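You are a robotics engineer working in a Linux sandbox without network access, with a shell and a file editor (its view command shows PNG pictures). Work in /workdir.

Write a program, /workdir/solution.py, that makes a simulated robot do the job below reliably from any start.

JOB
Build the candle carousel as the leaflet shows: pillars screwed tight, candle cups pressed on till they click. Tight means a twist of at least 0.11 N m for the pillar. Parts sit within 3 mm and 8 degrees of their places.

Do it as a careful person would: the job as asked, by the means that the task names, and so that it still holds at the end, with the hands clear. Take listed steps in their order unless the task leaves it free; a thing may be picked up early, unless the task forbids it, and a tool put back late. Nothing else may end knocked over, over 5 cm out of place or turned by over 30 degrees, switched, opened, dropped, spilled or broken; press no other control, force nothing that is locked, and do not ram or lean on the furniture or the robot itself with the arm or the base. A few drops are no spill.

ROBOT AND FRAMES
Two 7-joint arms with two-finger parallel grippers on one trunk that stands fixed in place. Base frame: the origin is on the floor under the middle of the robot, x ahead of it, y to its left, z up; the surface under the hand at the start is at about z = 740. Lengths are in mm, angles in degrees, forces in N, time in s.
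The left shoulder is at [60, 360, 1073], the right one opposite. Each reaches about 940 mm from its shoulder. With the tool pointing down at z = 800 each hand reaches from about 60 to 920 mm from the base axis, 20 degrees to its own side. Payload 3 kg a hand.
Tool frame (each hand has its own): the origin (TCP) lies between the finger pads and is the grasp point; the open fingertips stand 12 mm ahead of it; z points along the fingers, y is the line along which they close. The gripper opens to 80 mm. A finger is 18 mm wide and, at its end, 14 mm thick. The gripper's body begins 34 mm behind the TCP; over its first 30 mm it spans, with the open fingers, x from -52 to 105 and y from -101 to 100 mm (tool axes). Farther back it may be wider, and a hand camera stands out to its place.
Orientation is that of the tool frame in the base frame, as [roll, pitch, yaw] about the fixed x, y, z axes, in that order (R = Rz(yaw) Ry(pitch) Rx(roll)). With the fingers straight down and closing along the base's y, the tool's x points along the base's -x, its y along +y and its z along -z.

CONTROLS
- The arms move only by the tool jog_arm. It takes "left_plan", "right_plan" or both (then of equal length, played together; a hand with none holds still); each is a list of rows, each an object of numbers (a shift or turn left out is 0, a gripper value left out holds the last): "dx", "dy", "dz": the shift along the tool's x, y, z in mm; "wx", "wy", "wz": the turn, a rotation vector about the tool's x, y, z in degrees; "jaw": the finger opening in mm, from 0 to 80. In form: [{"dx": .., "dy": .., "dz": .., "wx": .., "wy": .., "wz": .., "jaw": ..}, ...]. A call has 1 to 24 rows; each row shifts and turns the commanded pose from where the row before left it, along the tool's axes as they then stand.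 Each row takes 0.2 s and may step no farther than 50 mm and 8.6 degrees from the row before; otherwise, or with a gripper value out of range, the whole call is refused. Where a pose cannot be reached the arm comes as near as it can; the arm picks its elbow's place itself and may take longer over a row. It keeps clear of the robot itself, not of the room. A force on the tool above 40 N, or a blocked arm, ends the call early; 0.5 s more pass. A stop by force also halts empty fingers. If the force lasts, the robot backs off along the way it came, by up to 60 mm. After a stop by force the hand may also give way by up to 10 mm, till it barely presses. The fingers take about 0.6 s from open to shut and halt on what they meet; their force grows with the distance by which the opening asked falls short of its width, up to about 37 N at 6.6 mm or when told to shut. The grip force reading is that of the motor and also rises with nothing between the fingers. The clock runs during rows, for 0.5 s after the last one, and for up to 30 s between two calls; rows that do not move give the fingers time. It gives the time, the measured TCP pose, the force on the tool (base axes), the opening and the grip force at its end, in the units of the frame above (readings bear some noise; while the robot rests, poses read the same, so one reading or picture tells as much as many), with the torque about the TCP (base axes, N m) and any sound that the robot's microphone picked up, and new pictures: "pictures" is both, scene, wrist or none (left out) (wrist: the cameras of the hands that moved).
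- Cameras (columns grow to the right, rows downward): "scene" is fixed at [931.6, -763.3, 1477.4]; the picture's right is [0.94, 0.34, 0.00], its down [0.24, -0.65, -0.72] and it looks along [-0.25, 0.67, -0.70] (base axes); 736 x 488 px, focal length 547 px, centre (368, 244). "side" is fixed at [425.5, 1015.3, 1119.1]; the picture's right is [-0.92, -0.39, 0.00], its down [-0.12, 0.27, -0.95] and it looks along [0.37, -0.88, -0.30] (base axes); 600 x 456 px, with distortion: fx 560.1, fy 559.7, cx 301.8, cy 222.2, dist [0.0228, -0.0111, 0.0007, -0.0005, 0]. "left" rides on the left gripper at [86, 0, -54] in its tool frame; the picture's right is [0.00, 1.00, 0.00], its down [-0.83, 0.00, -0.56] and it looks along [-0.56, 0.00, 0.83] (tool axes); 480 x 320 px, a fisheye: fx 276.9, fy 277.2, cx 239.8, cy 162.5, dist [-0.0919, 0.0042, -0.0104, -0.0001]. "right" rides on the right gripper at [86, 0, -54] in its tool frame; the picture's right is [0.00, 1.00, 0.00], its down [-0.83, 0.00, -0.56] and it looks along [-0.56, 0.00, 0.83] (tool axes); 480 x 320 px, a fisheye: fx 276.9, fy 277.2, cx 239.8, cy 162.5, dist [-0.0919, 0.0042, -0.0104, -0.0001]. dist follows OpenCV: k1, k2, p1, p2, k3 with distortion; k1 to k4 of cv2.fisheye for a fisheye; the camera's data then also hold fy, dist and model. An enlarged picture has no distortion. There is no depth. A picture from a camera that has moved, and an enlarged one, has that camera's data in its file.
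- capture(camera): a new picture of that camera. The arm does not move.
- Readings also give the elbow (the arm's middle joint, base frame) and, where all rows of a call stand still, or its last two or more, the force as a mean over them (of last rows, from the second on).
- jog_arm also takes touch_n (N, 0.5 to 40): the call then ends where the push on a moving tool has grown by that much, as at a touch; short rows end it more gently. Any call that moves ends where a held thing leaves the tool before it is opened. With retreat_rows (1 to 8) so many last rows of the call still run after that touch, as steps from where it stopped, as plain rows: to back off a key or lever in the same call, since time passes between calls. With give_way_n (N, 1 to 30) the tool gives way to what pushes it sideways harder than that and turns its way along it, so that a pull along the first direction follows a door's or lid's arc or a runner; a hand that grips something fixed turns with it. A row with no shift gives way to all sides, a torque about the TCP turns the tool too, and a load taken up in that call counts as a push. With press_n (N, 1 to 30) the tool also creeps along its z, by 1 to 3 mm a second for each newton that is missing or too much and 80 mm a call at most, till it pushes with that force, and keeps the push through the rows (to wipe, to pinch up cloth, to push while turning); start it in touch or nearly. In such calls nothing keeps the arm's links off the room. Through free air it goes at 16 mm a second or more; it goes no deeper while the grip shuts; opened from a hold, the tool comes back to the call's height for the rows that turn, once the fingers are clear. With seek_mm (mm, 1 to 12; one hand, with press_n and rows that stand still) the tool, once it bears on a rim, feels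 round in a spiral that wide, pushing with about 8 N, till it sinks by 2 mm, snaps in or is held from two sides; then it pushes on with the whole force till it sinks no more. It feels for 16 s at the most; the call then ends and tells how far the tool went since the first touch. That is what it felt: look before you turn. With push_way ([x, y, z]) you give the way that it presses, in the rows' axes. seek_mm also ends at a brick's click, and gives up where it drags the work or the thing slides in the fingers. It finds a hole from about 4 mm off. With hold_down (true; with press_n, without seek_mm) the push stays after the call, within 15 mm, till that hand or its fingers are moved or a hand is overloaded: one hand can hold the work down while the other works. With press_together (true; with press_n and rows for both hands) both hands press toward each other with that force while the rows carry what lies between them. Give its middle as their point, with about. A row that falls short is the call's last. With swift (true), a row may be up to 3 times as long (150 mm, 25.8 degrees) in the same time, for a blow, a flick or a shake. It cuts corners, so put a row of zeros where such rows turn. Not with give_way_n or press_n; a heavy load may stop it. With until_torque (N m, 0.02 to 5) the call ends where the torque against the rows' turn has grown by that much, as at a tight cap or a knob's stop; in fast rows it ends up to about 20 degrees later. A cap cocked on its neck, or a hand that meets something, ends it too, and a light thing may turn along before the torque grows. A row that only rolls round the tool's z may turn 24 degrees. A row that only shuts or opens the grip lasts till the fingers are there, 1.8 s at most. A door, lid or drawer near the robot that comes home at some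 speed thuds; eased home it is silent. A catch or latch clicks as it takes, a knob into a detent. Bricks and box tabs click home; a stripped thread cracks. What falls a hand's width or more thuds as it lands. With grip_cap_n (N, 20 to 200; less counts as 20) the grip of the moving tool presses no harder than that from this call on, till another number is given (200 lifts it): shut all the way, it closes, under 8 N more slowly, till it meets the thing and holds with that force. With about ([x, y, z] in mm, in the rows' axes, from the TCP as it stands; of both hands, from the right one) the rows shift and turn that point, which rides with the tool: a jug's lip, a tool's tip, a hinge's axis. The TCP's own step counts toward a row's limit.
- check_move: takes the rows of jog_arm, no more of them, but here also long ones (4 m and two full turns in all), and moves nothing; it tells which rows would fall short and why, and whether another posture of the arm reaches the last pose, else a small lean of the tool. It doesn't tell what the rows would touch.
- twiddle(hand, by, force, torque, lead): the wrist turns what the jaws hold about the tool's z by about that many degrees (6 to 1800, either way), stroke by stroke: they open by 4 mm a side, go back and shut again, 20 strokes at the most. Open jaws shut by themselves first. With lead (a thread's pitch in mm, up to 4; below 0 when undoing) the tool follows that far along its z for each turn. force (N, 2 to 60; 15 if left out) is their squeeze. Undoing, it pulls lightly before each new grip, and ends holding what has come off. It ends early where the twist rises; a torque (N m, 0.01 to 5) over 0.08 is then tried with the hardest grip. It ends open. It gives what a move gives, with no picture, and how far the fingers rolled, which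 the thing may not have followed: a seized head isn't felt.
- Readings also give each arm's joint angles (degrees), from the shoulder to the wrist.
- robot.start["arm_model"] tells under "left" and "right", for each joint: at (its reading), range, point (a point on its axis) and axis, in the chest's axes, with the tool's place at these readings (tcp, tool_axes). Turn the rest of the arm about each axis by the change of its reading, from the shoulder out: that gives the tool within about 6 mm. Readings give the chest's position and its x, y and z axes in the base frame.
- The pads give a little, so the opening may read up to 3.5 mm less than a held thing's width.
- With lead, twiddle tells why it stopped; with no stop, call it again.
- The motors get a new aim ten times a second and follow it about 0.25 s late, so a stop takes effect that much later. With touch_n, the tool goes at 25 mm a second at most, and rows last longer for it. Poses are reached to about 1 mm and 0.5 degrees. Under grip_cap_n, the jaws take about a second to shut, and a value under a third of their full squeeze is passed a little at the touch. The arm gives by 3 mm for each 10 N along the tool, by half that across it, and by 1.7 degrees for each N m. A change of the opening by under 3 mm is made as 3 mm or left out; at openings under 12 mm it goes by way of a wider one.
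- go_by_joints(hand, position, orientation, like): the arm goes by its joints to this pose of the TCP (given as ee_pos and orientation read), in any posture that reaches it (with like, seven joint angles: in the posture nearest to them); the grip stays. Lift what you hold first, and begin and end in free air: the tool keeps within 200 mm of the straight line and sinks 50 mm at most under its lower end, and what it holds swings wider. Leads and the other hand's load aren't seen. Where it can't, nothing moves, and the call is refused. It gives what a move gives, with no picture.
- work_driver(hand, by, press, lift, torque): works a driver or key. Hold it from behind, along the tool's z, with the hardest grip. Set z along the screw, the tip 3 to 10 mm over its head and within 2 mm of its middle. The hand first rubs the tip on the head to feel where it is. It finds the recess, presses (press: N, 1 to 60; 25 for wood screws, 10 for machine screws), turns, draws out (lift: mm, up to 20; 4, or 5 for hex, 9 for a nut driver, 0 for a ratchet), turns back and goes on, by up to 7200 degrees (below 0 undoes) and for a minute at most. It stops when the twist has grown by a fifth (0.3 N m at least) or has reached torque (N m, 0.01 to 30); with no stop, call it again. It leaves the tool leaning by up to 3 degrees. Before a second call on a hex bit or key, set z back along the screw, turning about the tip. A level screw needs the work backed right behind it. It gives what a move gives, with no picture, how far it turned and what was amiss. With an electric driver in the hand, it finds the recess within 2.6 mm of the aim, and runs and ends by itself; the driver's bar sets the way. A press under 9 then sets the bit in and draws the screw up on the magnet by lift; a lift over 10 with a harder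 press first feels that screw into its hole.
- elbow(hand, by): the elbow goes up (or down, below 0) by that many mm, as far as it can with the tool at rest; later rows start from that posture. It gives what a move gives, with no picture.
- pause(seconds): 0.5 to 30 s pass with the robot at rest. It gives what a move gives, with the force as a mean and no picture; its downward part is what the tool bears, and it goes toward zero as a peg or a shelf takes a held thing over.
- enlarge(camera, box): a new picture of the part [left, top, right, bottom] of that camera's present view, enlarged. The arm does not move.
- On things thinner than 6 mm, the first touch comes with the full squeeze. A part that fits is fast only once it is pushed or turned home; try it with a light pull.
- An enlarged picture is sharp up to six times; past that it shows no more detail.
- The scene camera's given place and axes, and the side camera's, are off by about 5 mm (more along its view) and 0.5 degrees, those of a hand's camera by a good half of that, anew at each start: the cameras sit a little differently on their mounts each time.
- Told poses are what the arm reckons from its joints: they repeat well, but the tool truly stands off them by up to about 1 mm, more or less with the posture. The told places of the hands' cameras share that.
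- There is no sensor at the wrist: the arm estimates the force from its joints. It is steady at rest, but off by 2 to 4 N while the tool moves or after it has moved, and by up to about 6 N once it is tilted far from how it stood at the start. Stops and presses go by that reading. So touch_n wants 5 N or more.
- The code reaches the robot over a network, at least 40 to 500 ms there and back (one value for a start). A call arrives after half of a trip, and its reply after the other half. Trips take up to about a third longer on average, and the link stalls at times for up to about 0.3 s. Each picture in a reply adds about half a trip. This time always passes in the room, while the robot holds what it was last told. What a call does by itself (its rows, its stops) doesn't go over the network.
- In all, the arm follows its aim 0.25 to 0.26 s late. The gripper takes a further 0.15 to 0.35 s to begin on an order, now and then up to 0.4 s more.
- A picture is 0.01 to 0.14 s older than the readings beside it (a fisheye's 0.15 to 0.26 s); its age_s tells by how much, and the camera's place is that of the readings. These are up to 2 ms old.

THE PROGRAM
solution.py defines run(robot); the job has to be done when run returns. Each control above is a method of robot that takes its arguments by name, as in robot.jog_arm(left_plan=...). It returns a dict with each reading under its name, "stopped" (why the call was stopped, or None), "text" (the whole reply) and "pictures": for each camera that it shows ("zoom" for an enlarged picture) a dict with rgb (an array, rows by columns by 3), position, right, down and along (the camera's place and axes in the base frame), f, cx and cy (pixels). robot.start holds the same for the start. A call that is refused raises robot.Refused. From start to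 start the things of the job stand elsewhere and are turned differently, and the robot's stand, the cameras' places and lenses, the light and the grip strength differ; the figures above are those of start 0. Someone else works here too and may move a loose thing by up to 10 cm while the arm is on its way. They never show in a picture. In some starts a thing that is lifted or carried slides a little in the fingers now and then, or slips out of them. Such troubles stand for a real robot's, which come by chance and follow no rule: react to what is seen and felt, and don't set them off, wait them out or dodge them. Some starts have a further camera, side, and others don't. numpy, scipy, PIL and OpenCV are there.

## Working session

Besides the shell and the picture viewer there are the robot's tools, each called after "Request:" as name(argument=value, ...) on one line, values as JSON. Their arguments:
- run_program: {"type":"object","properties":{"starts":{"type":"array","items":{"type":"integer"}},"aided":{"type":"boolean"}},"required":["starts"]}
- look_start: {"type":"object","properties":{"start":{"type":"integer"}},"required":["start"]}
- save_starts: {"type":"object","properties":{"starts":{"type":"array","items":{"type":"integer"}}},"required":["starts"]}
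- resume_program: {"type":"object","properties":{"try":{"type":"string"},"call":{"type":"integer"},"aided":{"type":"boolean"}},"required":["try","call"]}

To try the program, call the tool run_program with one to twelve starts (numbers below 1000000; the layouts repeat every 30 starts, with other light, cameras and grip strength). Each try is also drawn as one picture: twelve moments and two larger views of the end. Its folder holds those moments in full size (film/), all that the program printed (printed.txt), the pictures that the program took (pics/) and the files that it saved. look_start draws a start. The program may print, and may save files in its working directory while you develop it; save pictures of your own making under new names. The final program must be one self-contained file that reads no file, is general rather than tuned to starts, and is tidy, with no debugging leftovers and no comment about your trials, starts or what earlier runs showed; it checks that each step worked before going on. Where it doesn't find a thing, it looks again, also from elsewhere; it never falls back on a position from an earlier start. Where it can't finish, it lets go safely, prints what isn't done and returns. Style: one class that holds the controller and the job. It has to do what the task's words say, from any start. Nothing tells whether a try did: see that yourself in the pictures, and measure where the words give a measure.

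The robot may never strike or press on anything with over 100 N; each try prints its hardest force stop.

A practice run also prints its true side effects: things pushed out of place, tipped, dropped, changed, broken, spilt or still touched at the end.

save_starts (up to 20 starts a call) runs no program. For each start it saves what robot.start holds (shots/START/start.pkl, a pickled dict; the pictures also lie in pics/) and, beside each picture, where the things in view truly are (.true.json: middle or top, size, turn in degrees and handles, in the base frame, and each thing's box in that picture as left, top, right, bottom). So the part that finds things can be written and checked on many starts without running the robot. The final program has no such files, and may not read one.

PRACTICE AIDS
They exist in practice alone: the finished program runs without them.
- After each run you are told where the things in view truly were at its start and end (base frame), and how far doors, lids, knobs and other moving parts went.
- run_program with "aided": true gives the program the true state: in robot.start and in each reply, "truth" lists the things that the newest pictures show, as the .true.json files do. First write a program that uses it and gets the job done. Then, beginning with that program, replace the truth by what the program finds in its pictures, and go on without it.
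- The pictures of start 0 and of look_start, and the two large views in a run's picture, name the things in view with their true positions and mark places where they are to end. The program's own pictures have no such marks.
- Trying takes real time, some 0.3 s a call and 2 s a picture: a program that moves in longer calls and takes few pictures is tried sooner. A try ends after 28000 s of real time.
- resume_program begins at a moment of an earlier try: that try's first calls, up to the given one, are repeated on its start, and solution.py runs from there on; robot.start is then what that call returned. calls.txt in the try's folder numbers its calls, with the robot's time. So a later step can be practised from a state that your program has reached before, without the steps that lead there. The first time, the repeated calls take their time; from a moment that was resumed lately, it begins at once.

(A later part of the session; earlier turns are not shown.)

```bash
cd /workdir; cat src/2_motion.py src/3_move.py
```

```text
    # ------------------------------------------------------------------ reach and room

    def chain(self, hand, joints):
        """The tool's poses at these joint angles, and a point and the axis of each joint."""
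        model = self.arms[hand]
        frames, points, axes = np.tile(self.chest, (len(joints), 1, 1)), [], []
        for angles, point, axis in zip((joints - model['at']).T, np.array(model['point']), np.array(model['axis'])):
            points.append(frames[:, :3, :3] @ point + frames[:, :3, 3])
            axes.append(frames[:, :3, :3] @ axis)
            step = np.tile(np.eye(4), (len(joints), 1, 1))
            step[:, :3, :3] = Rotation.from_rotvec(np.outer(angles, axis), degrees=True).as_matrix()
            step[:, :3, 3] = point - step[:, :3, :3] @ point
            frames = frames @ step
        home = shift(*model['tcp'])
        home[:3, :3] = np.transpose(model['tool_axes'])
        return frames @ home, np.stack(points, 1), np.stack(axes, 1)

    def postures(self, hand, tools):
        """Joint angles with the elbow up for these tool poses, and how many degrees they keep from a limit."""
        joints, free = np.tile([0.0, 25, 0, 90, 0, 65, 0], (len(tools), 1)), [0, 1, 3, 4, 5]
        for _ in range(14):
            reached, points, axes = self.chain(hand, joints)
            error = np.c_[(tools - reached)[:, :3, 3], 200 * (tools - reached)[:, :3, 2]]
            slopes = np.concatenate([np.cross(axes, reached[:, None, :3, 3] - points),
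                                     np.cross(axes, 200 * reached[:, None, :3, 2])], 2)[:, free]
            step = np.linalg.solve(slopes @ slopes.transpose(0, 2, 1) + 100 * np.eye(5), slopes @ error[..., None])[..., 0]
            joints[:, free] += np.degrees(step) / np.maximum(1, abs(step).max(1, keepdims=True) / 0.4)
        sine = (np.cross(reached[:, :3, 0], tools[:, :3, 0]) * axes[:, 6]).sum(1)
        roll = np.degrees(np.arctan2(sine, (reached[:, :3, 0] * tools[:, :3, 0]).sum(1)))
        low, high = np.array(self.arms[hand]['range']).T
        middle = (low[6] + high[6]) / 2
        joints[:, 6] = middle + wrap(roll - middle)
        low[3:6], high[4] = (28, -100, 0), 100
        spare = np.minimum(joints - low, high - joints).min(1)
        return joints, np.where(np.linalg.norm(error, axis=1) < 2, spare, -90)

    def relief(self, parts, margins=MARGINS):
        """Maps of the heights above which the parts are cleared by each of the margins, and by the forearm."""
        slices = []
        for item in parts:
            for dots in shape(item.kind).dots:
                points = carry(item.pose, dots)
                cells = ((points[:, :2] - CORNER) / CELL).round().astype(np.int32)[:, ::-1]
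                top = points[:, 2].max()
                slices += [(z, cv2.convexHull(cells[points[:, 2] > z - 8]))
                           for z in np.arange(top, points[:, 2].min(), -4)]
        heights = np.zeros(EXTENT[::-1], np.int16)
        for z, corners in sorted(slices, key=lambda piece: piece[0]):
            cv2.fillConvexPoly(heights, corners, round(z))
        maps, kernels = [], [cv2.getStructuringElement(form, (3, 3)) for form in (cv2.MORPH_RECT, cv2.MORPH_CROSS)]
        for step in range(1, 37):
            heights = cv2.dilate(heights, kernels[step % 5 not in (1, 4)])
            if step * CELL in (*margins, 54):
                maps.append(np.maximum(heights + round(0.8 * step * CELL), round(self.table + 0.1 * step * CELL)))
        return maps

    @staticmethod
    def rise(maps, points):
        """How far each set of points (sets, xyz, points) must rise to be above each map."""
        rows, columns = (np.clip((points[:, k] - np.float32(CORNER[k])) / CELL + 0.5, 0, EXTENT[1 - k] - 1).astype(np.int32)
                         for k in (0, 1))
        cells = rows * EXTENT[0] + columns
        return np.array([(heights.take(cells) - points[:, 2]).max(1) for heights in maps])

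    def lifts_needed(self, hand, tools, joints, body, maps):
        """For each margin, how far each tool pose must rise for the arm and the given points of the hand to be clear."""
        _, points, axes = self.chain(hand, joints)
        elbow, wrist = points[:, 3], points[:, 5] - (0, 0, 12)
        links = [wrist + (elbow - wrist) * share + axes[:, 5] * side for share in (0, 0.15, 0.3) for side in (-70, 0, 70)]
        points = np.float32(tools[:, :3]) @ np.float32(np.c_[body, np.ones(len(body))].T)
        return np.maximum(self.rise(maps[-1:], np.stack(links, 2)), self.rise(maps[:-1], points))

    def hand_body(self, opening):
        pieces = [carry(item.pose, skin(item.kind)) for item in self.hand_parts(np.eye(4), opening)]
        return np.concatenate([*pieces, skin('wrist')])

    def ease(self, hand, tools, opening, maps):
        """How comfortably the hand comes down to each pose: by its clearance and reach, and 0 where it can't."""
        flat = tools.reshape(-1, 4, 4)
        joints, spare = self.postures(hand, np.concatenate([flat, shift(z=110) @ flat]))
        joints, spare = joints[:len(flat)], spare.reshape(2, -1).min(0)
        result, near = np.zeros(len(flat)), (spare > 3) & (flat[:, 2, 2] < -0.5)
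        if near.any():
            clear = self.lifts_needed(hand, flat[near], joints[near], self.hand_body(opening), maps) < 0
            result[near] = np.minimum(np.array((0, *MARGINS))[clear.sum(0)], spare[near] / 2.5)
            result[near] *= 1 - abs(joints[near, 6] + 45) / 2000
        return result.reshape(tools.shape[:-2])

    @staticmethod
    @lru_cache(None)
    def grasps(kind):
        """Tool poses in the part's frame: a row for each way to hold it, a column for each like turn of it."""
        return np.array([[turn(z=angle) @ polar(offset, azimuth, z) @ pointing(azimuth, tilt)
                          for angle in range(0, 360, SAME_AFTER.get(kind, 15))]
                         for z, azimuth, tilt, offset in GRASPS[kind] + ROUGH.get(kind, [])])

    # ------------------------------------------------------------------ moving

    def tool(self, hand):
        pose = shift(*self.reading[hand + '_ee_pos'])
        pose[:3, :3] = Rotation.from_euler('xyz', self.reading[hand + '_orientation'], degrees=True).as_matrix()
        return pose

    def jog(self, hand, rows, **options):
        """Plays rows, and returns why they were stopped, or None."""
        for first in range(0, len(rows), 24):
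            self.reading.update(self.robot.jog_arm(**{hand + '_plan': rows[first:first + 24]}, **options))
            if self.reading['stopped']:
                break
        off = np.linalg.inv(self.aims[hand]) @ self.tool(hand)
        if self.reading['stopped'] or 'press_n' in options or np.linalg.norm(off[:3, 3]) > 4:
            self.aims[hand] = self.tool(hand)
        if self.held and hand == self.active:
            self.put_at(self.held, self.tool(hand) @ np.linalg.inv(self.grasp))
        return self.reading['stopped']

    def move(self, hand, poses, pace=45, **options):
        """Goes straight from pose to pose, by `pace` mm a row at most."""
        rows = []
        for pose in poses:
            change = np.linalg.inv(self.aims[hand]) @ pose
            way, spin = change[:3, 3], Rotation.from_matrix(change[:3, :3]).as_rotvec(degrees=True)
            number = int(max(np.linalg.norm(way) / pace, np.linalg.norm(spin) / 8)) + 1
            for k in range(number):
                step = np.r_[way @ turn(*spin * k / number)[:3, :3], spin] / number
                rows.append(dict(zip(('dx', 'dy', 'dz', 'wx', 'wy', 'wz'), step.tolist())))
            self.aims[hand] = pose
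        return self.jog(hand, rows, **options)

    def glide(self, hand, poses, pace=45, **options):
        """A move through free air, which ends at rest on its last pose."""
        for way in (poses, poses[-1:]):
            if self.move(hand, [*way, poses[-1], poses[-1]], pace, **options):
                raise RuntimeError(f'the {hand} hand was stopped on its way: {self.reading["stopped"]}')
            if np.linalg.norm((self.tool(hand) - poses[-1])[:3, 3]) < 2:
                return
        raise RuntimeError(f'the {hand} hand does not reach its goal')

    def jaws(self, hand, opening, **options):
        self.jog(hand, [{'jaw': opening}], **options)
        return self.reading[hand + '_opening']

    def headroom(self, hand, tools, joints, margin):
        """How far each tool pose must rise for the hand and its load to clear all else."""
        body, load = self.hand_body(self.reading[hand + '_opening']), []
        if self.held and hand == self.active:
            load = self.stack(self.held)
            body = np.concatenate([body, *(carry(np.linalg.inv(self.tool(hand)) @ item.pose, skin(item.kind)) for item in load)])
        return self.lifts_needed(hand, tools, joints, body, self.relief(self.besides(*load), [margin]))[0]

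    def travel(self, hand, goal, least=0.0):
        """Goes over everything to the lowest clear pose that lies at least so high above the goal."""
        ends = self.postures(hand, goal[None])[0]
        goal = shift(z=max(least, self.headroom(hand, goal[None], ends, 7.5)[0])) @ goal
        now, end = np.array(self.reading[hand + '_joint angles']), self.postures(hand, goal[None])[0][0]
        joints = np.linspace(now, end, 4 + 3 * int((abs(end - now) / (3, 3, 5, 4, 6, 6, 6.5)).max()))
        path = self.chain(hand, joints)[0]
        path[0], path[-1] = self.aims[hand], goal
        heights = maximum_filter1d(path[:, 2, 3] + np.maximum(self.headroom(hand, path, joints, 12) + 8, 0), 11)
        path[:, 2, 3] = np.minimum(np.maximum.accumulate(heights), np.maximum.accumulate(heights[::-1])[::-1])
        self.glide(hand, [path[0], *path[::3], path[-1], goal])

    def lookout(self, hand, straight_down):
        side = HANDS[hand]
        return shift(720, 330 * side, 1050) @ pointing(0, 34) if straight_down else shift(620, 330 * side, 1100) @ pointing(180)

    def park(self, hand):
        self.travel(hand, shift(450, 540 * HANDS[hand], 1080) @ pointing(90 * HANDS[hand]))

    def use(self, hand):
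        """Gives one hand the table to itself."""
        for other in HANDS:
            if other != hand and self.active in (None, other):
                self.park(other)
        self.active = hand

    def press(self, hand, force, rows, **options):
        """Presses straight down while the rows run."""
        down = (-self.tool(hand)[2, :3]).tolist()
        return self.jog(hand, rows, press_n=force, push_way=down, **options)

    # ------------------------------------------------------------------ looking

    def view_from(self, hand, picture):
        fingers = self.hand_parts(self.tool(hand), self.reading[hand + '_opening'])
        return self.make_view(picture, self.corrections[hand], fingers)

    def wide_view(self, hand):
        view = self.view_from(hand, self.robot.capture(camera=hand)['pictures'][hand])
        if hand not in self.greens:
            self.greens[hand] = self.table_colour(view)
        return self.label(view, self.greens[hand])

    def close_view(self, hand, points):
        """An enlarged picture round these points."""
        lens = self.lenses[hand]
        pixels = self.fisheye(lens, carry(np.linalg.inv(self.tool(hand) @ self.mounts[hand]), points))
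        half = np.clip(np.ptp(pixels, axis=0).max() / 2 + 12, 40, 158)
        middle = np.clip((pixels.min(0) + pixels.max(0)) / 2, half, np.array(lens['rgb'].shape[1::-1]) - half)
        frame = [round(edge) for edge in (*(middle - half), *(middle + half))]
        return self.view_from(hand, self.robot.enlarge(camera=hand, box=frame)['pictures']['zoom'])

    def calibrate(self, hand):
        """Finds how the hand's camera truly sits, from where it sees the open pads."""
        self.jaws(hand, 80)
        views = [self.close_view(hand, carry(self.tool(hand), box((-4, 16), (side * 36, side * 56), (-12, 8))))
                 for side in (-1, 1)]
        fingers, camera = views[0].screens, views[0].camera
        for view in views:
            view.screens = []
        before = fingers[0].pose
        if self.fit(fingers[:2], views, (6, 6, 11, 0, 0, 0.6), fingers[2:], camera) > 0.2:
            self.corrections[hand] = np.linalg.inv(camera) @ before @ np.linalg.inv(fingers[0].pose) @ camera

    def measure(self, item, views, spread, frame=None, turns=(0,)):
        """Fits a part to the views, from the best of these turns, and takes along what stands on it."""
        trials = [new_part(item.kind, item.pose @ turn(z=angle)) for angle in turns]
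        supports = [self.fit([trial], views, spread, self.besides(item), frame, 1500 // len(turns) + 200) for trial in trials]
        if max(supports) > 0.06:
            self.put_at(item, trials[np.argmax(supports)].pose)
        return max(supports)

    def orient(self, item, views):
        """Finds which way a part is turned."""
        self.measure(item, views, (5, 5, 0, 0, 0, 10), turns=range(0, PERIODS[item.kind], 15))
        return self.measure(item, views, (2, 2, 0, 0, 0, 8))

    def seen(self, item, views):
        return self.likeness(item, views, self.besides(item))

    def glance(self, hand):
        """A wide view, in which every part has to stand where it is thought to."""
        view = self.wide_view(hand)
        for item in self.besides(self.held):
            if self.seen(item, [view]) < -0.2:
                raise RuntimeError(f'the {item.kind} is no longer where it was')
        return view

    def survey(self):
        """Looks over the table from four places, and finds whatever is not where it was."""
        views = []
        for straight_down, hand in product((False, True), sorted(HANDS, key=lambda hand: hand != self.active)):
            self.travel(hand, self.lookout(hand, straight_down))
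            if hand not in self.greens:
                self.calibrate(hand)
            views.append(self.wide_view(hand))
        self.active = None
        self.find_table(views)
        loose = [item for item in self.parts if not item.holder]
        lost = [item for item in loose if self.seen(item, views) < 0.25]
        for item in loose:
            if item in lost:
                self.find(item, views, self.besides(*(other for missing in lost for other in self.stack(missing))))
                lost.remove(item)
            else:
                self.measure(item, views, (6, 6, 0, 0, 0, 4))
        for item in self.parts:
            if item.holder and self.seen(item, views) < -0.05:
                item.holder = None
                self.find(item, views, self.besides(*self.stack(item)))

    def find(self, item, views, known):
        stack = self.stack(item)
        turns = TURNS.get(item.kind, range(0, 360, 6) if len(stack) > 1 else (0,))
        score, pose = self.search(stack, [shift(z=self.table) @ turn(z=angle) for angle in turns], views, known)
        if score < 0.15:
            raise RuntimeError(f'the {item.kind} is not to be seen')
        self.put_at(item, pose)
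        self.measure(item, views, (25, 25, 0, 0, 0, 5) if item.kind == 'leaflet' else (7, 7, 0, 0, 0, 4))
        if item.kind in PERIODS and len(stack) == 1:
            hand = 'left' if item.pose[1, 3] > 0 else 'right'
            self.orient(item, [self.close_view(hand, carry(item.pose, shape(item.kind).corners))])
```

```bash
cd /workdir; cat src/4_job.py
```

```text
    # ------------------------------------------------------------------ choosing

    def eases(self, item, pose, maps, rough=True):
        """For each hand, way to hold the part and like turn of it: how easily it is held at this pose."""
        tools = pose @ self.grasps(item.kind)
        eases, ways = np.zeros((2, *tools.shape[:2])), len(tools if rough else GRASPS[item.kind])
        eases[:, :ways] = [self.ease(hand, tools[:ways], WIDTHS[item.kind] + 9, maps) for hand in HANDS]
        return eases * (eases > 2.5)

    def pair(self, item, take, leave):
        """The best hold that suits both ends: its score, hand and grasp, and the like turn that the part ends with."""
        grasps, ends = self.grasps(item.kind), np.array([take.max(2), leave.max(2)])
        tilts, rough = np.degrees(np.arcsin(grasps[:, 0, 2, 0])), np.arange(len(grasps)) >= len(GRASPS[item.kind])
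        scores = 10 + np.minimum(ends.min(0), 7) + 0.1 * ends.sum(0) - 0.08 * abs(tilts) - 1.5 * (tilts > 1) - 3 * rough
        scores *= ends.min(0) > 0
        hand, way = np.unravel_index(scores.argmax(), scores.shape)
        grasp, other = (grasps[way, end[hand, way].argmax()] for end in (take, leave))
        return SimpleNamespace(score=scores.max(), hand=list(HANDS)[hand], grasp=grasp, rough=rough[way],
                               turn=other @ np.linalg.inv(grasp))

    def plan(self, item, goal):
        maps = self.relief(self.besides(item))
        return self.pair(item, self.eases(item, item.pose, maps, False), self.eases(item, goal, maps, False))

    def free_spots(self, item, hands, avoid=()):
        """Places on the table, within reach of these hands, to set a part down on: the roomiest near it first."""
        taken = self.relief(self.besides(item))[0] > self.table + 3
        room = cv2.distanceTransform(np.uint8(~taken), cv2.DIST_L2, 5)[::2, ::2] * CELL
        spots = CORNER + 2 * CELL * np.moveaxis(np.indices(room.shape), 0, -1)

        def distance(point):
            return np.linalg.norm(spots - point[:2], axis=2)

        for pose in (self.the('base').pose, self.site, *avoid):
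            room = np.minimum(room, distance(pose[:3, 3]) - 165)
        room = np.minimum(room, self.inland + 10) - np.linalg.norm(shape(item.kind).corners[:, :2], axis=1).max()
        stretch = np.max([distance(np.array([60, 360 * HANDS[hand]])) for hand in hands], 0)
        scores = np.minimum(room, 75) - 0.08 * distance(item.pose[:3, 3]) - 0.4 * np.maximum(stretch - 650, 0)
        scores[(room < 20) | (stretch > 790)] = -np.inf
        for _ in range(8):
            spot = spots.reshape(-1, 2)[scores.argmax()]
            if np.isfinite(scores.max()):
                yield shift(*spot, self.table)
            scores[distance(spot) < 80] = -np.inf

    def set_aside(self, item, goal=None, avoid=()):
        """Puts a part down on a free spot; if a goal is given, so that it can be taken from there to the goal."""
        maps = self.relief(self.besides(item))
        take = self.eases(item, item.pose, maps)
        leave = take if goal is None else self.eases(item, goal, maps, False)
        if not take.any() or not leave.any():
            return False
        hands = [hand for hand, *ends in zip(HANDS, take, leave) if all(end.any() for end in ends)][-1:] or HANDS
        for spot in self.free_spots(item, hands, avoid):
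            options = []
            for angle in range(0, SAME_AFTER.get(item.kind, 15), 30):
                between = self.eases(item, spot @ turn(z=angle), maps)
                first, second = self.pair(item, take, between), self.pair(item, between, between if goal is None else leave)
                options.append((first.score * second.score, first, spot @ turn(z=angle) @ first.turn))
            score, first, pose = max(options, key=lambda option: option[0])
            if score > 0:
                self.pick(item, first)
                self.set_down(pose @ first.grasp)
                return True
        return False

    def make_way(self, item, goal):
        """Sets aside one of the fewest loose parts that keep the hand from this one or from its goal."""
        loose = [other for other in self.besides(item) if self.is_loose(other)]
        for pose, rough in ((goal, False), (item.pose, True)):
            if not self.eases(item, pose, self.relief(self.besides(item)), rough).any():
                near = [other for other in loose if np.linalg.norm((other.pose - pose)[:2, 3]) < 330]
                eases = self.eases(item, pose, self.relief(self.besides(item, *loose)), rough)
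                blocks = np.array([self.eases(item, pose, self.relief([other]), rough).ravel() == 0 for other in near])
                if near and eases.any():
                    way = np.argmin(np.where(eases.ravel() > 0, blocks.sum(0) - eases.ravel() / 20, np.inf))
                    hand = (pose @ self.grasps(item.kind)).reshape(-1, 4, 4)[way % eases[0].size]
                    return any(self.set_aside(other, avoid=(hand, hand @ shift(z=-170)))
                               for other, blocking in zip(near, blocks[:, way]) if blocking)
        return False

    def is_loose(self, item):
        return item.kind in GRASPS and item not in self.stack(self.the('base'))

    # ------------------------------------------------------------------ handling

    def inspect(self, item):
        """Looks at a figure from two sides, to tell its front from its back."""
        ways = list(product(HANDS, (60, 110, 170)))
        tools = np.array([[shift(*item.pose[:3, 3]) @ polar(back, angle, 125) @ pointing(angle, -10)
                           for angle in range(0, 360, 15)] for _, back in ways])
        maps = self.relief(self.parts)
        eases = np.array([self.ease(hand, row, 60, maps) * (1 - back / 400) for (hand, back), row in zip(ways, tools)])
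        both = np.minimum(eases, np.roll(eases, -4, 1))
        k, first = np.unravel_index(both.argmax(), both.shape)
        hand, views = ways[k][0], []
        self.use(hand)
        for tool in np.roll(tools[k], -first, 0)[[0, 4]]:
            self.travel(hand, tool)
            self.measure(item, [self.glance(hand)], (6, 6, 0, 0, 0, 10))
            views.append(self.close_view(hand, carry(item.pose, shape(item.kind).corners)))
        if self.orient(item, views) < 0.15:
            raise RuntimeError(f'the {item.kind} does not look as it should')

    def pick(self, item, plan):
        hand, width = plan.hand, WIDTHS[item.kind]
        self.use(hand)
        self.jaws(hand, width + 9)
        self.travel(hand, item.pose @ plan.grasp, 55)
        view = self.glance(hand)
        if self.measure(item, [view], (7, 7, 0, 0, 0, 0 if item.kind in ROUND else 5)) < 0.1 or self.seen(item, [view]) < 0.1:
            raise RuntimeError(f'the {item.kind} is not where it was')
        tool = item.pose @ plan.grasp
        self.glide(hand, [shift(z=(self.aims[hand] - tool)[2, 3]) @ tool, tool], 8, touch_n=9)
        if not 0.45 * width < self.jaws(hand, 0) < width + 2:
            raise RuntimeError(f'the fingers missed the {item.kind}')
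        self.held, item.holder = item, None
        self.grasp = np.linalg.inv(item.pose) @ self.tool(hand)
        self.measure_held([self.close_view(hand, carry(item.pose, shape(item.kind).corners))])

    def measure_held(self, views):
        """Finds how the part sits in the fingers."""
        item, tool = self.held, self.tool(self.active)
        if self.reading[self.active + '_opening'] < 0.45 * WIDTHS[item.kind]:
            raise RuntimeError(f'the {item.kind} has slipped out of the fingers')
        frame = shift(*tool[:3, 3]) @ turn(z=heading(tool))
        support = self.measure(item, views, (3, 2, 0, 0, 0, 0 if item.kind in ROUND else 5), frame)
        self.grasp = np.linalg.inv(item.pose) @ tool
        return support

    def lift(self, height):
        self.glide(self.active, [shift(z=height) @ self.aims[self.active]], 6)

    def touch_down(self, goal):
        """Lowers the held part till it bears; returns how far above the goal it has stopped."""
        tool = goal @ self.grasp
        if not self.move(self.active, [shift(z=5) @ tool], 2.5, touch_n=6):
            self.move(self.active, [shift(z=-3) @ tool], 1, touch_n=6)
        return (self.held.pose - goal)[2, 3]

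    def release(self, holder=None):
        item, hand = self.held, self.active
        self.held, item.holder = None, holder
        self.jaws(hand, WIDTHS[item.kind] + 9)
        self.lift(45)

    def set_down(self, tool):
        """Carries the held part till the hand is about at this pose, and stands it on the table there."""
        item, hand = self.held, self.active
        self.lift(20)
        self.travel(hand, tool, 25)
        self.measure_held([self.glance(hand)])
        pose = shift(*item.pose[:2, 3], self.table) @ turn(z=heading(item.pose))
        self.touch_down(pose)
        self.put_at(item, shift(z=(pose - item.pose)[2, 3]) @ item.pose)
        self.release()

    def slide(self, item, goal, rise):
        """Carries the base, or turns the platter, along a low and straight way."""
        holder, angle, way = item.holder, wrap(heading(goal) - heading(item.pose)), (goal - item.pose)[:3, 3]
        shares = np.linspace(0, 1, 3 + int(abs(angle) / 14))
        path = np.array([shift(*way * share) @ item.pose @ turn(z=angle * share) for share in shares])
        maps = self.relief(self.besides(item))
        eases = np.min([self.eases(item, pose, maps, False) for pose in path], 0)
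        plan = self.pair(item, eases, eases)
        if plan.score <= 0:
            return False
        self.pick(item, plan)
        self.glide(plan.hand, shift(z=rise) @ path @ self.grasp, 15)
        if rise:
            self.touch_down(goal)
        self.put_at(item, shift(z=(goal - item.pose)[2, 3]) @ item.pose)
        self.release(holder)
        self.measure(item, [self.glance(plan.hand)], (4, 4, 0, 0, 0, 8))
        return True

    def fetch(self, items, holder, seat):
        """Takes up the handiest of these parts so that it can go to the seat; returns the seat, with its like turn."""
        for _ in range(7):
            goal = holder.pose @ seat
            plan, item = max(((self.plan(item, goal), item) for item in items), key=lambda option: option[0].score * (1 + option[1].pose[1, 3] / 2000))
            if plan.score > 0:
                self.pick(item, plan)
                return seat @ plan.turn
            if not any(self.set_aside(item, goal) for item in items) and not any(self.make_way(item, goal) for item in items):
                break
        raise RuntimeError(f'no way was found to bring the {items[0].kind} to its place')

    def insert(self, holder, seat):
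        """Sets the held part into or onto its seat."""
        item, hand, depth = self.held, self.active, DEPTHS[self.held.kind]
        base = self.the('base')
        self.lift(25)
        self.travel(hand, holder.pose @ seat @ self.grasp, depth + 35)
        view = self.glance(hand)
        self.measure(base, [view], (5, 5, 0, 0, 0, 2))
        self.measure_held([view])
        for attempt in range(3):
            self.glide(hand, [shift(z=depth + 22) @ holder.pose @ seat @ self.grasp], 8, touch_n=9)
            ends = [carry(pose, lathe((14, 0), (14, 14))) for pose in (holder.pose @ seat, item.pose)]
            view = self.close_view(hand, np.concatenate(ends))
            self.measure(holder, [view], (2.5, 2.5, 0, 0, 0, 0.5), holder.pose @ seat)
            self.measure_held([view])
            goal = holder.pose @ seat
            self.glide(hand, [shift(z=depth + 4) @ goal @ self.grasp], 8)
            if self.touch_down(goal) < depth / 2:
                return
            self.press(hand, 8, [{}] * 3, seek_mm=4)
            if self.touch_down(shift(*(item.pose - goal)[:2, 3]) @ goal) < depth / 2:
                return
            self.lift(depth + 5)
        raise RuntimeError(f'the {item.kind} does not go into its place')

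    # ------------------------------------------------------------------ the job

    def draw_base_near(self):
        """Clears a site within easy reach of both hands and brings the base there, its studs in line with the right arm."""
        base = self.the('base')

        def in_the_way(site):
            line = np.linspace(base.pose[:2, 3], site[:2, 3], 12)
            found = []
            for item in self.besides(base):
                points = carry(item.pose, np.concatenate(shape(item.kind).dots)[::5])
                gaps = np.linalg.norm(points[:, None, :2] - line, axis=2)
                if gaps[:, 2:].min() < 116 or (gaps[:, -1] < np.interp(points[:, 2] - self.table, (30, 45, 140, 165), (122, 135, 150, 190))).any():
                    found.append(item)
            return found

        def trouble(site):
            weights = [100 if item.holder or item.kind not in GRASPS else 1 + shape(item.kind).radius / 80 for item in in_the_way(site)]
            return sum(weights) + np.hypot(site[0, 3] - 660, (site[1, 3] + 30) / 2) / 40

        spots = [shift(x, y, self.table) for x in range(648, 700, 12) for y in range(-110, 50, 10)]
        angles = np.array((10, 0, -10, -18))
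        sites = np.array([[spot @ turn(z=angle) for angle in angles] for spot in spots])
        fixed = [item for item in self.parts if item.kind in ('leaflet', 'rack', 'candle')]
        at_ring = self.ease('right', sites @ shift(y=-34, z=56) @ pointing(-90, -33), 35, self.relief(fixed))
        troubles = np.array([[trouble(spot)] for spot in spots]) + 0.5 * np.maximum(7 - at_ring, 0) - angles / 50
        self.site = sites[np.unravel_index(troubles.argmin(), troubles.shape)]
        for item in in_the_way(self.site):
            if item.kind in GRASPS and not item.holder and not self.set_aside(item):
                raise RuntimeError(f'the {item.kind} cannot be cleared away')
        self.put_at(base, base.pose @ turn(z=180 * (abs(wrap(heading(self.site) - heading(base.pose))) > 90)))
        if not self.slide(base, self.site, 4):
            raise RuntimeError('the base cannot be reached')

    def screw(self, pillar, place):
        """Turns a pillar down on its stud, stroke by stroke, till it has twice stopped the wrist."""
        hand, turned, stops = self.active, 0, 0
        self.held, pillar.holder = None, self.the('base')
        tools = np.array([shift(*pillar.pose[:3, 3] + (0, 0, 121)) @ pointing(angle) for angle in range(0, 360, 10)])
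        rolls = self.postures(hand, tools)[0][:, 6]
        start = tools[np.argmin(abs(rolls - (-45 + 120 * HANDS[hand])))]
        for _ in range(9):
            self.jaws(hand, 32)
            joints = np.linspace(self.reading[hand + '_joint angles'], self.postures(hand, start[None])[0][0], 6)
            path = self.chain(hand, joints)[0]
            path[:, :3, 3] = start[:3, 3] - (0, 0, min(turned / 360, 3))
            self.glide(hand, [*path[1:-1], shift(z=path[-1, 2, 3] - start[2, 3]) @ start])
            if self.jaws(hand, 0) < 14:
                raise RuntimeError('the fingers missed the pillar')
            self.press(hand, 8, [{}] * 2)
            before = heading(self.tool(hand))
            stopped = self.press(hand, 8, [{'wz': 10}] * 23, until_torque=0.2)
            stroke = (before - heading(self.tool(hand)) + 10) % 360 - 10
            turned += stroke
            stops = stops + 1 if stopped and (stroke < 40 or not stops) else 0
            if stops == 2:
                break
        self.held = pillar
        self.release(self.the('base'))
        self.put_at(pillar, place)
        if stops < 2:
            raise RuntimeError('a pillar does not come tight')

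    def mount(self, kind, holder, seat):
        """Brings a part of this kind to its seat and fixes it there."""
        items = [item for item in self.parts if item.kind == kind and self.is_loose(item)]
        if kind in ('house', 'dog'):
            self.inspect(items[0])
        if kind in RINGS:
            self.present_ring(items[0], holder, seat)
        seat = self.fetch(items, holder, seat)
        item, hand = self.held, self.active
        self.insert(holder, seat)
        if kind == 'pillar':
            self.screw(item, holder.pose @ seat)
        else:
            if kind == 'cup':
                self.press(hand, 28, [{}] * 12)
            self.release(holder)
            self.put_at(item, holder.pose @ seat)
        self.glance(hand)

    def present_ring(self, item, platter, seat):
        """Turns the platter so that the hand gets to a ring between the pillars."""
        now, options = platter.pose, []
        take = self.eases(item, item.pose, self.relief(self.besides(item)))
        for angle in range(-180, 180, 10):
            self.put_at(platter, now @ turn(z=angle))
            side = wrap(heading(np.linalg.inv(self.the('base').pose) @ platter.pose) + np.degrees(np.arctan2(seat[1, 3], seat[0, 3])), 180)
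            if abs(side) > 55:
                leave = self.eases(item, platter.pose @ seat, self.relief(self.besides(item)), False)
                handy = leave * (take.any((1, 2), keepdims=True) | ~take.any())
                plans = (self.pair(item, *ends) for ends in ((leave, leave), (handy, handy), (take, leave)))
                options.append((np.dot((1, 0.3, 0.3), [plan.score for plan in plans]), angle))
        self.put_at(platter, now)
        scores, angles = np.array(options).T
        angle = angles[np.argmax(scores + 0.3 * np.minimum(np.roll(scores, 1), np.roll(scores, -1)))]
        if angle and not self.slide(platter, now @ turn(z=angle), 0):
            raise RuntimeError('the platter cannot be turned')

    def seats(self):
        """The leaflet's steps, in its order."""
        base, platter = self.the('base'), self.the('platter')
        cups = [item for item in self.stack(base) if item.kind == 'cup']
        return [*(('pillar', base, seat) for seat in STUDS), ('platter', base, shift(z=24)),
                *((kind, platter, seat) for kind, seat in RINGS.items()), *(('cup', base, seat) for seat in PEGS),
                *(('candle', cup, shift(z=12)) for cup in cups), ('beam', base, shift(z=145)), ('fan', platter, shift(z=152))]

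    def empty_seats(self):
        return [(kind, holder, seat) for kind, holder, seat in self.seats()
                if not any(item.kind == kind and item.holder is holder
                           and np.linalg.norm((item.pose - holder.pose @ seat)[:3, 3]) < 20 for item in self.parts)]

    def build(self):
        self.site = self.the('base').pose
        self.survey()
        self.draw_base_near()
        while self.empty_seats():
            self.mount(*self.empty_seats()[0])
        for hand in HANDS:
            self.park(hand)
```

```bash
cd /workdir; cat src/9_dev.py mk.py m_full.py; cat dev.py
```

```text
import pickle, time, traceback, base64, zlib
KIND={'carousel base':'base','carousel platter':'platter','dog figure':'dog','doghouse figure':'house','fir tree figure':'tree','crossbeam':'beam','fan wheel':'fan','red candle':'candle','pillar':'pillar','candle cup':'cup'}
class Proxy:
    def __init__(s,r,n): s.r=r; s.n=n; s.start=r.start; s.Refused=r.Refused; s.truth=r.start.get('truth',[]); s.last=None
    def __getattr__(s,name):
        f=getattr(s.r,name)
        def g(**kw):
            s.n+=1; r=f(**kw); s.last=r
            if r.get('truth') and name=='capture': s.truth=r['truth']
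            if name=='jog_arm':
                h='left' if 'left_plan' in kw else 'right'; o={k:v for k,v in kw.items() if 'plan' not in k and k!='push_way'}
                extra=[l for l in r['text'].split('\n') if any(w in l for w in('sound','click','heard','since','thud','crack','left the','slid','short'))]
                if r['stopped'] or 'press_n' in kw or extra: print('   #%d'%s.n,h,o,r[h+'_ee_pos'],'F',r[h+'_wrist_force'],'Mz',r[h+'_moment'][2],'w',r[h+'_opening'],(r['stopped'] or '')[:110].replace('stopped in ','').replace('the force on the tool changed by as much as was asked; the commanded pose now lies on','touch'),extra)
            return r
        return g
def fmt(T): return '(%.1f %.1f %.1f | %.1f l%.1f)'%(*T[:3,3],heading(T),lean(T))
class Dev(Carousel):
    log=[]; states={}
    def say(s,*a): print('#%d t%.0f'%(s.robot.n,s.reading['time_s']),*a)
    def view_from(s,hand,pic):
        v=super().view_from(hand,pic); v.tag=dict(call=s.robot.n,hand=hand,tool=s.tool(hand),opening=s.reading[hand+'_opening'],corr=s.corrections[hand],zoom=pic.get('model')!='fisheye'); return v
    def measure(s,item,views,spread,*a,**k):
        before=item.pose; snap=[(p.serial,p.kind,p.pose,p.holder and p.holder.serial) for p in s.parts]
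        q=super().measure(item,views,spread,*a,**k)
        s.log.append(dict(views=[v.tag for v in views],parts=snap,item=item.serial,held=s.held and s.held.serial,after=item.pose,q=q,spread=spread,truth=s.robot.truth))
        T=[t for t in s.robot.truth if KIND.get(t['name'])==item.kind]; e=''
        if T and item is not s.held:
            t=min(T,key=lambda t:np.hypot(*(t['centre'][:2]-item.pose[:2,3]))); d=(item.pose@shift(2*(item.kind=='dog')))[:2,3]-t['centre'][:2]
            if np.hypot(*d)<30: e='err %.1f %.1f'%tuple(d)+(' yaw %.1f'%wrap(heading(item.pose)-t['yaw'],PERIODS.get(item.kind,180)) if item.kind not in ROUND else '')
        s.say('  fit',item.kind,'held' if item is s.held else '','Z' if views[0].tag['zoom'] else 'W','q%.2f'%q,fmt(item.pose),'d',np.round((item.pose-before)[:3,3],1),e)
        try:
            v=views[-1]; im=(255*(v.rgb/255.)**.7).astype(np.uint8); P,n=s.outline(v,[item],s.besides(item)); uv=s.project(v,P)
            for u,w in uv: im[int(round(w)),int(round(u))]=(0,255,255)
            if not v.tag['zoom'] and len(uv): a0=np.maximum(uv.min(0)-25,0).astype(int);b0=(uv.max(0)+25).astype(int); im=im[a0[1]:b0[1],a0[0]:b0[0]]
            cv2.imwrite('ov_%03d_%s%d.jpg'%(v.tag['call'],item.kind,item.serial),im[...,::-1],[1,90])
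        except Exception as x: print(x)
        return q
    def pick(s,item,plan):
        t=item.pose@plan.grasp; s.say('PICK',item.kind,plan.hand,'score %.1f az %.0f tilt %.0f'%(plan.score,heading(t),np.degrees(np.arcsin(t[2,0]))),fmt(item.pose)); super().pick(item,plan); s.say('  opening',s.reading[plan.hand+'_opening'],'joints',s.reading[plan.hand+'_joint angles'])
    def touch_down(s,goal):
        r=super().touch_down(goal); t=s.tool(s.active); s.say('  touch %.1f'%r,'off',np.round((s.held.pose-goal)[:2,3],1),'az %.0f'%heading(t),'joints',s.reading[s.active+'_joint angles']); return r
    def snapshot(s,what):
        d={k:v for k,v in s.__dict__.items() if k not in('robot','reading')}
        d['lenses']={h:dict(l,rgb=np.zeros(l['rgb'].shape,np.uint8)) for h,l in s.lenses.items()}
        s.states[s.robot.n]=zlib.compress(pickle.dumps(d)); s.say('=====',what,'cpu %.0f'%time.process_time())
    def mount(s,kind,*a): s.snapshot(kind); return super().mount(kind,*a)
    def draw_base_near(s): s.snapshot('base'); return super().draw_base_near()
def run(robot):
    if STATE:
        c=Dev.__new__(Dev); c.__dict__.update(pickle.loads(zlib.decompress(base64.b64decode(STATE)))); c.robot=Proxy(robot,CALL); c.reading=dict(robot.start)
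    else: c=Dev(Proxy(robot,0))
    try: main(c)
    except Exception: print(traceback.format_exc()[-900:])
    c.snapshot('end'); pickle.dump(dict(log=c.log,states=c.states),open('log.pkl','wb'))
    print(' '*TAIL)
import sys,glob,pickle,base64
# mk.py main.py [try call] 
src=''.join(open(f).read() for f in sorted(glob.glob('/workdir/src/[0-8]_*.py')))+open('/workdir/src/9_dev.py').read()
st,call='',0
if len(sys.argv)>3:
    call=int(sys.argv[3]); st=base64.b64encode(pickle.load(open(f'/workdir/runs/{sys.argv[2]}/log.pkl','rb'))['states'][call]).decode()
open('/workdir/solution.py','w').write(src+f'STATE,CALL,TAIL={st!r},{call},2500\n'+open(sys.argv[1]).read())
def main(c):
    if not STATE:
        c.site=c.the('base').pose; c.survey(); c.draw_base_near()
    while c.empty_seats(): c.mount(*c.empty_seats()[0])
    for hand in HANDS: c.park(hand)
import pickle,glob,numpy as np,cv2,time
exec(''.join(open(f).read() for f in sorted(glob.glob('/workdir/src/[0-8]_*.py'))))
part=new_part
from rect import tile,save
C=Carousel.__new__(Carousel)
KS=(30,31,32,34,37,42,44,49,51,54,55,56)
def load(k): return pickle.load(open(f'/workdir/runs/012_start{k}/data.pkl','rb'))
def T44(pR):
    T=np.eye(4);T[:3,3]=pR[0];T[:3,:3]=pR[1];return T
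def draw(view,parts,screens=(),sc=1,gamma=.7,crop=False):
    im=(255*(view.rgb/255.)**gamma).astype(np.uint8); im=cv2.resize(im,None,fx=sc,fy=sc,interpolation=cv2.INTER_CUBIC)
    P,n=C.outline(view,parts,screens); uv=(C.project(view,P)+.5)*sc-.5
    for u,v in uv: im[int(round(v)),int(round(u))]=(0,255,255)
    if crop and len(uv):
        a=np.maximum(uv.min(0)-15,0).astype(int);b=(uv.max(0)+15).astype(int); im=im[a[1]:b[1],a[0]:b[0]]
    return im
KIND={'carousel base':'base','carousel platter':'platter','dog figure':'dog','doghouse figure':'house','fir tree figure':'tree','crossbeam':'beam','fan wheel':'fan','red candle':'candle','pillar':'pillar','candle cup':'cup'}
def tpart(t):
    p=shift(t['centre'][0],t['centre'][1],t['foot_top_z'][0])@turn(z=t['yaw']); k=KIND[t['name']]
    return part(k,p@shift(-2) if k=='dog' else p)
from scipy.spatial import cKDTree
def refine(kind,build,par,items,sig=None,iters=6,first=True):
    """items: list of dict(parts,views,spread,frame,screens); joint GN over shape parameters"""
    names=list(par); x0=np.array([par[n] for n in names],float); x=x0.copy(); sg=np.array([(sig or {}).get(n,1.) for n in names])
    def setp(x): SOLIDS[kind]=build(SimpleNamespace(**dict(zip(names,x)))); shape.cache_clear()
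    for it in items: it['o']=[p.pose for p in it['parts']]; it.setdefault('screens',()); it.setdefault('frame',it['parts'][0].pose)
    for k in range(iters):
        setp(x); Q=[]
        for it in items:
            for p,o in zip(it['parts'],it['o']): p.pose=o
            it['q']=C.fit(it['parts'],it['views'],it['spread'],it['screens'],it['frame']); Q.append(it['q'])
            it['tr']=C.traces(it['views'],it['parts'],it['screens'],it['frame'],np.array(it['spread'],float)); it['J']=[[] for _ in it['tr']]
        for j in range(len(x)):
            y=x.copy(); y[j]+=.1; setp(y)
            for it in items:
                for (v,px,n,f),J in zip(it['tr'],it['J']):
                    P2,n2=C.outline(v,it['parts'],it['screens']); p2=C.project(v,P2)
                    e=lambda p,n:np.c_[p,15*(n[:,0]**2-n[:,1]**2),30*n.prod(1)]
                    d,i=cKDTree(e(p2,n2)).query(e(px,n)); m=n+n2[i]*np.sign((n*n2[i]).sum(1))[:,None]; m/=np.linalg.norm(m,axis=1)[:,None]
                    dd=((p2[i]-px)*m).sum(1); J.append(np.where((d<6)&(np.abs(dd)>.01),dd,0)*10)
        A=np.diag(1/sg**2); b=(x0-x)/sg**2; w0=[4,3,2,1.5][min(k,3)] if first else 1.5
        for it in items:
            n_=len(x); M=np.zeros((n_+6,n_+6)); M[n_:,n_:]=4*np.eye(6); r=np.zeros(n_+6)
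            D=np.linalg.inv(it['frame'])@it['parts'][0].pose@np.linalg.inv(it['o'][0])@it['frame']
            it['step']=np.r_[D[:3,3],Rotation.from_matrix(D[:3,:3]).as_rotvec(degrees=True)]
            r[n_:]=-4*it['step']/np.maximum(it['spread'],1e-6)*(np.array(it['spread'])>0)
            for (v,px,n,f),J in zip(it['tr'],it['J']):
                g,c=C.nearest_edges(v,px,n,w0); w=.3*c/(1+(g/w0)**2)**2
                R=np.c_[np.array(J).T,np.einsum('ni,nij->nj',n,f)]; M+=(R.T*w)@R; r+=(R.T*w)@g
            K=M[:n_,n_:]@np.linalg.inv(M[n_:,n_:]); A+=M[:n_,:n_]-K@M[n_:,:n_]; b+=r[:n_]-K@r[n_:]
        x+=np.clip(np.linalg.solve(A,b),-1,1)
    setp(x); print(kind,'q',np.round([np.min(Q),np.mean(Q)],2),{n:round(float(v),2) for n,v in zip(names,x)})
    return dict(zip(names,x))
def calib(pics,T,w=80):
    V=[C.make_view(p) for p in pics]; H=C.hand_parts(T,w); o=H[0].pose; F=V[0].camera
    q=C.fit(H[:2],V,(6,6,11,0,0,.6),H[2:],F); return np.linalg.inv(F)@o@np.linalg.inv(H[0].pose)@F,q
def sview(s,cal): return C.make_view(s['pic'],cal,C.hand_parts(T44(s['pose']),s['opening']))

_s=pickle.load(open('/workdir/shots/0/start.pkl','rb')); C.arms=_s['arm_model']; C.chest=shift(*_s['chest position']); C.table=740
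```

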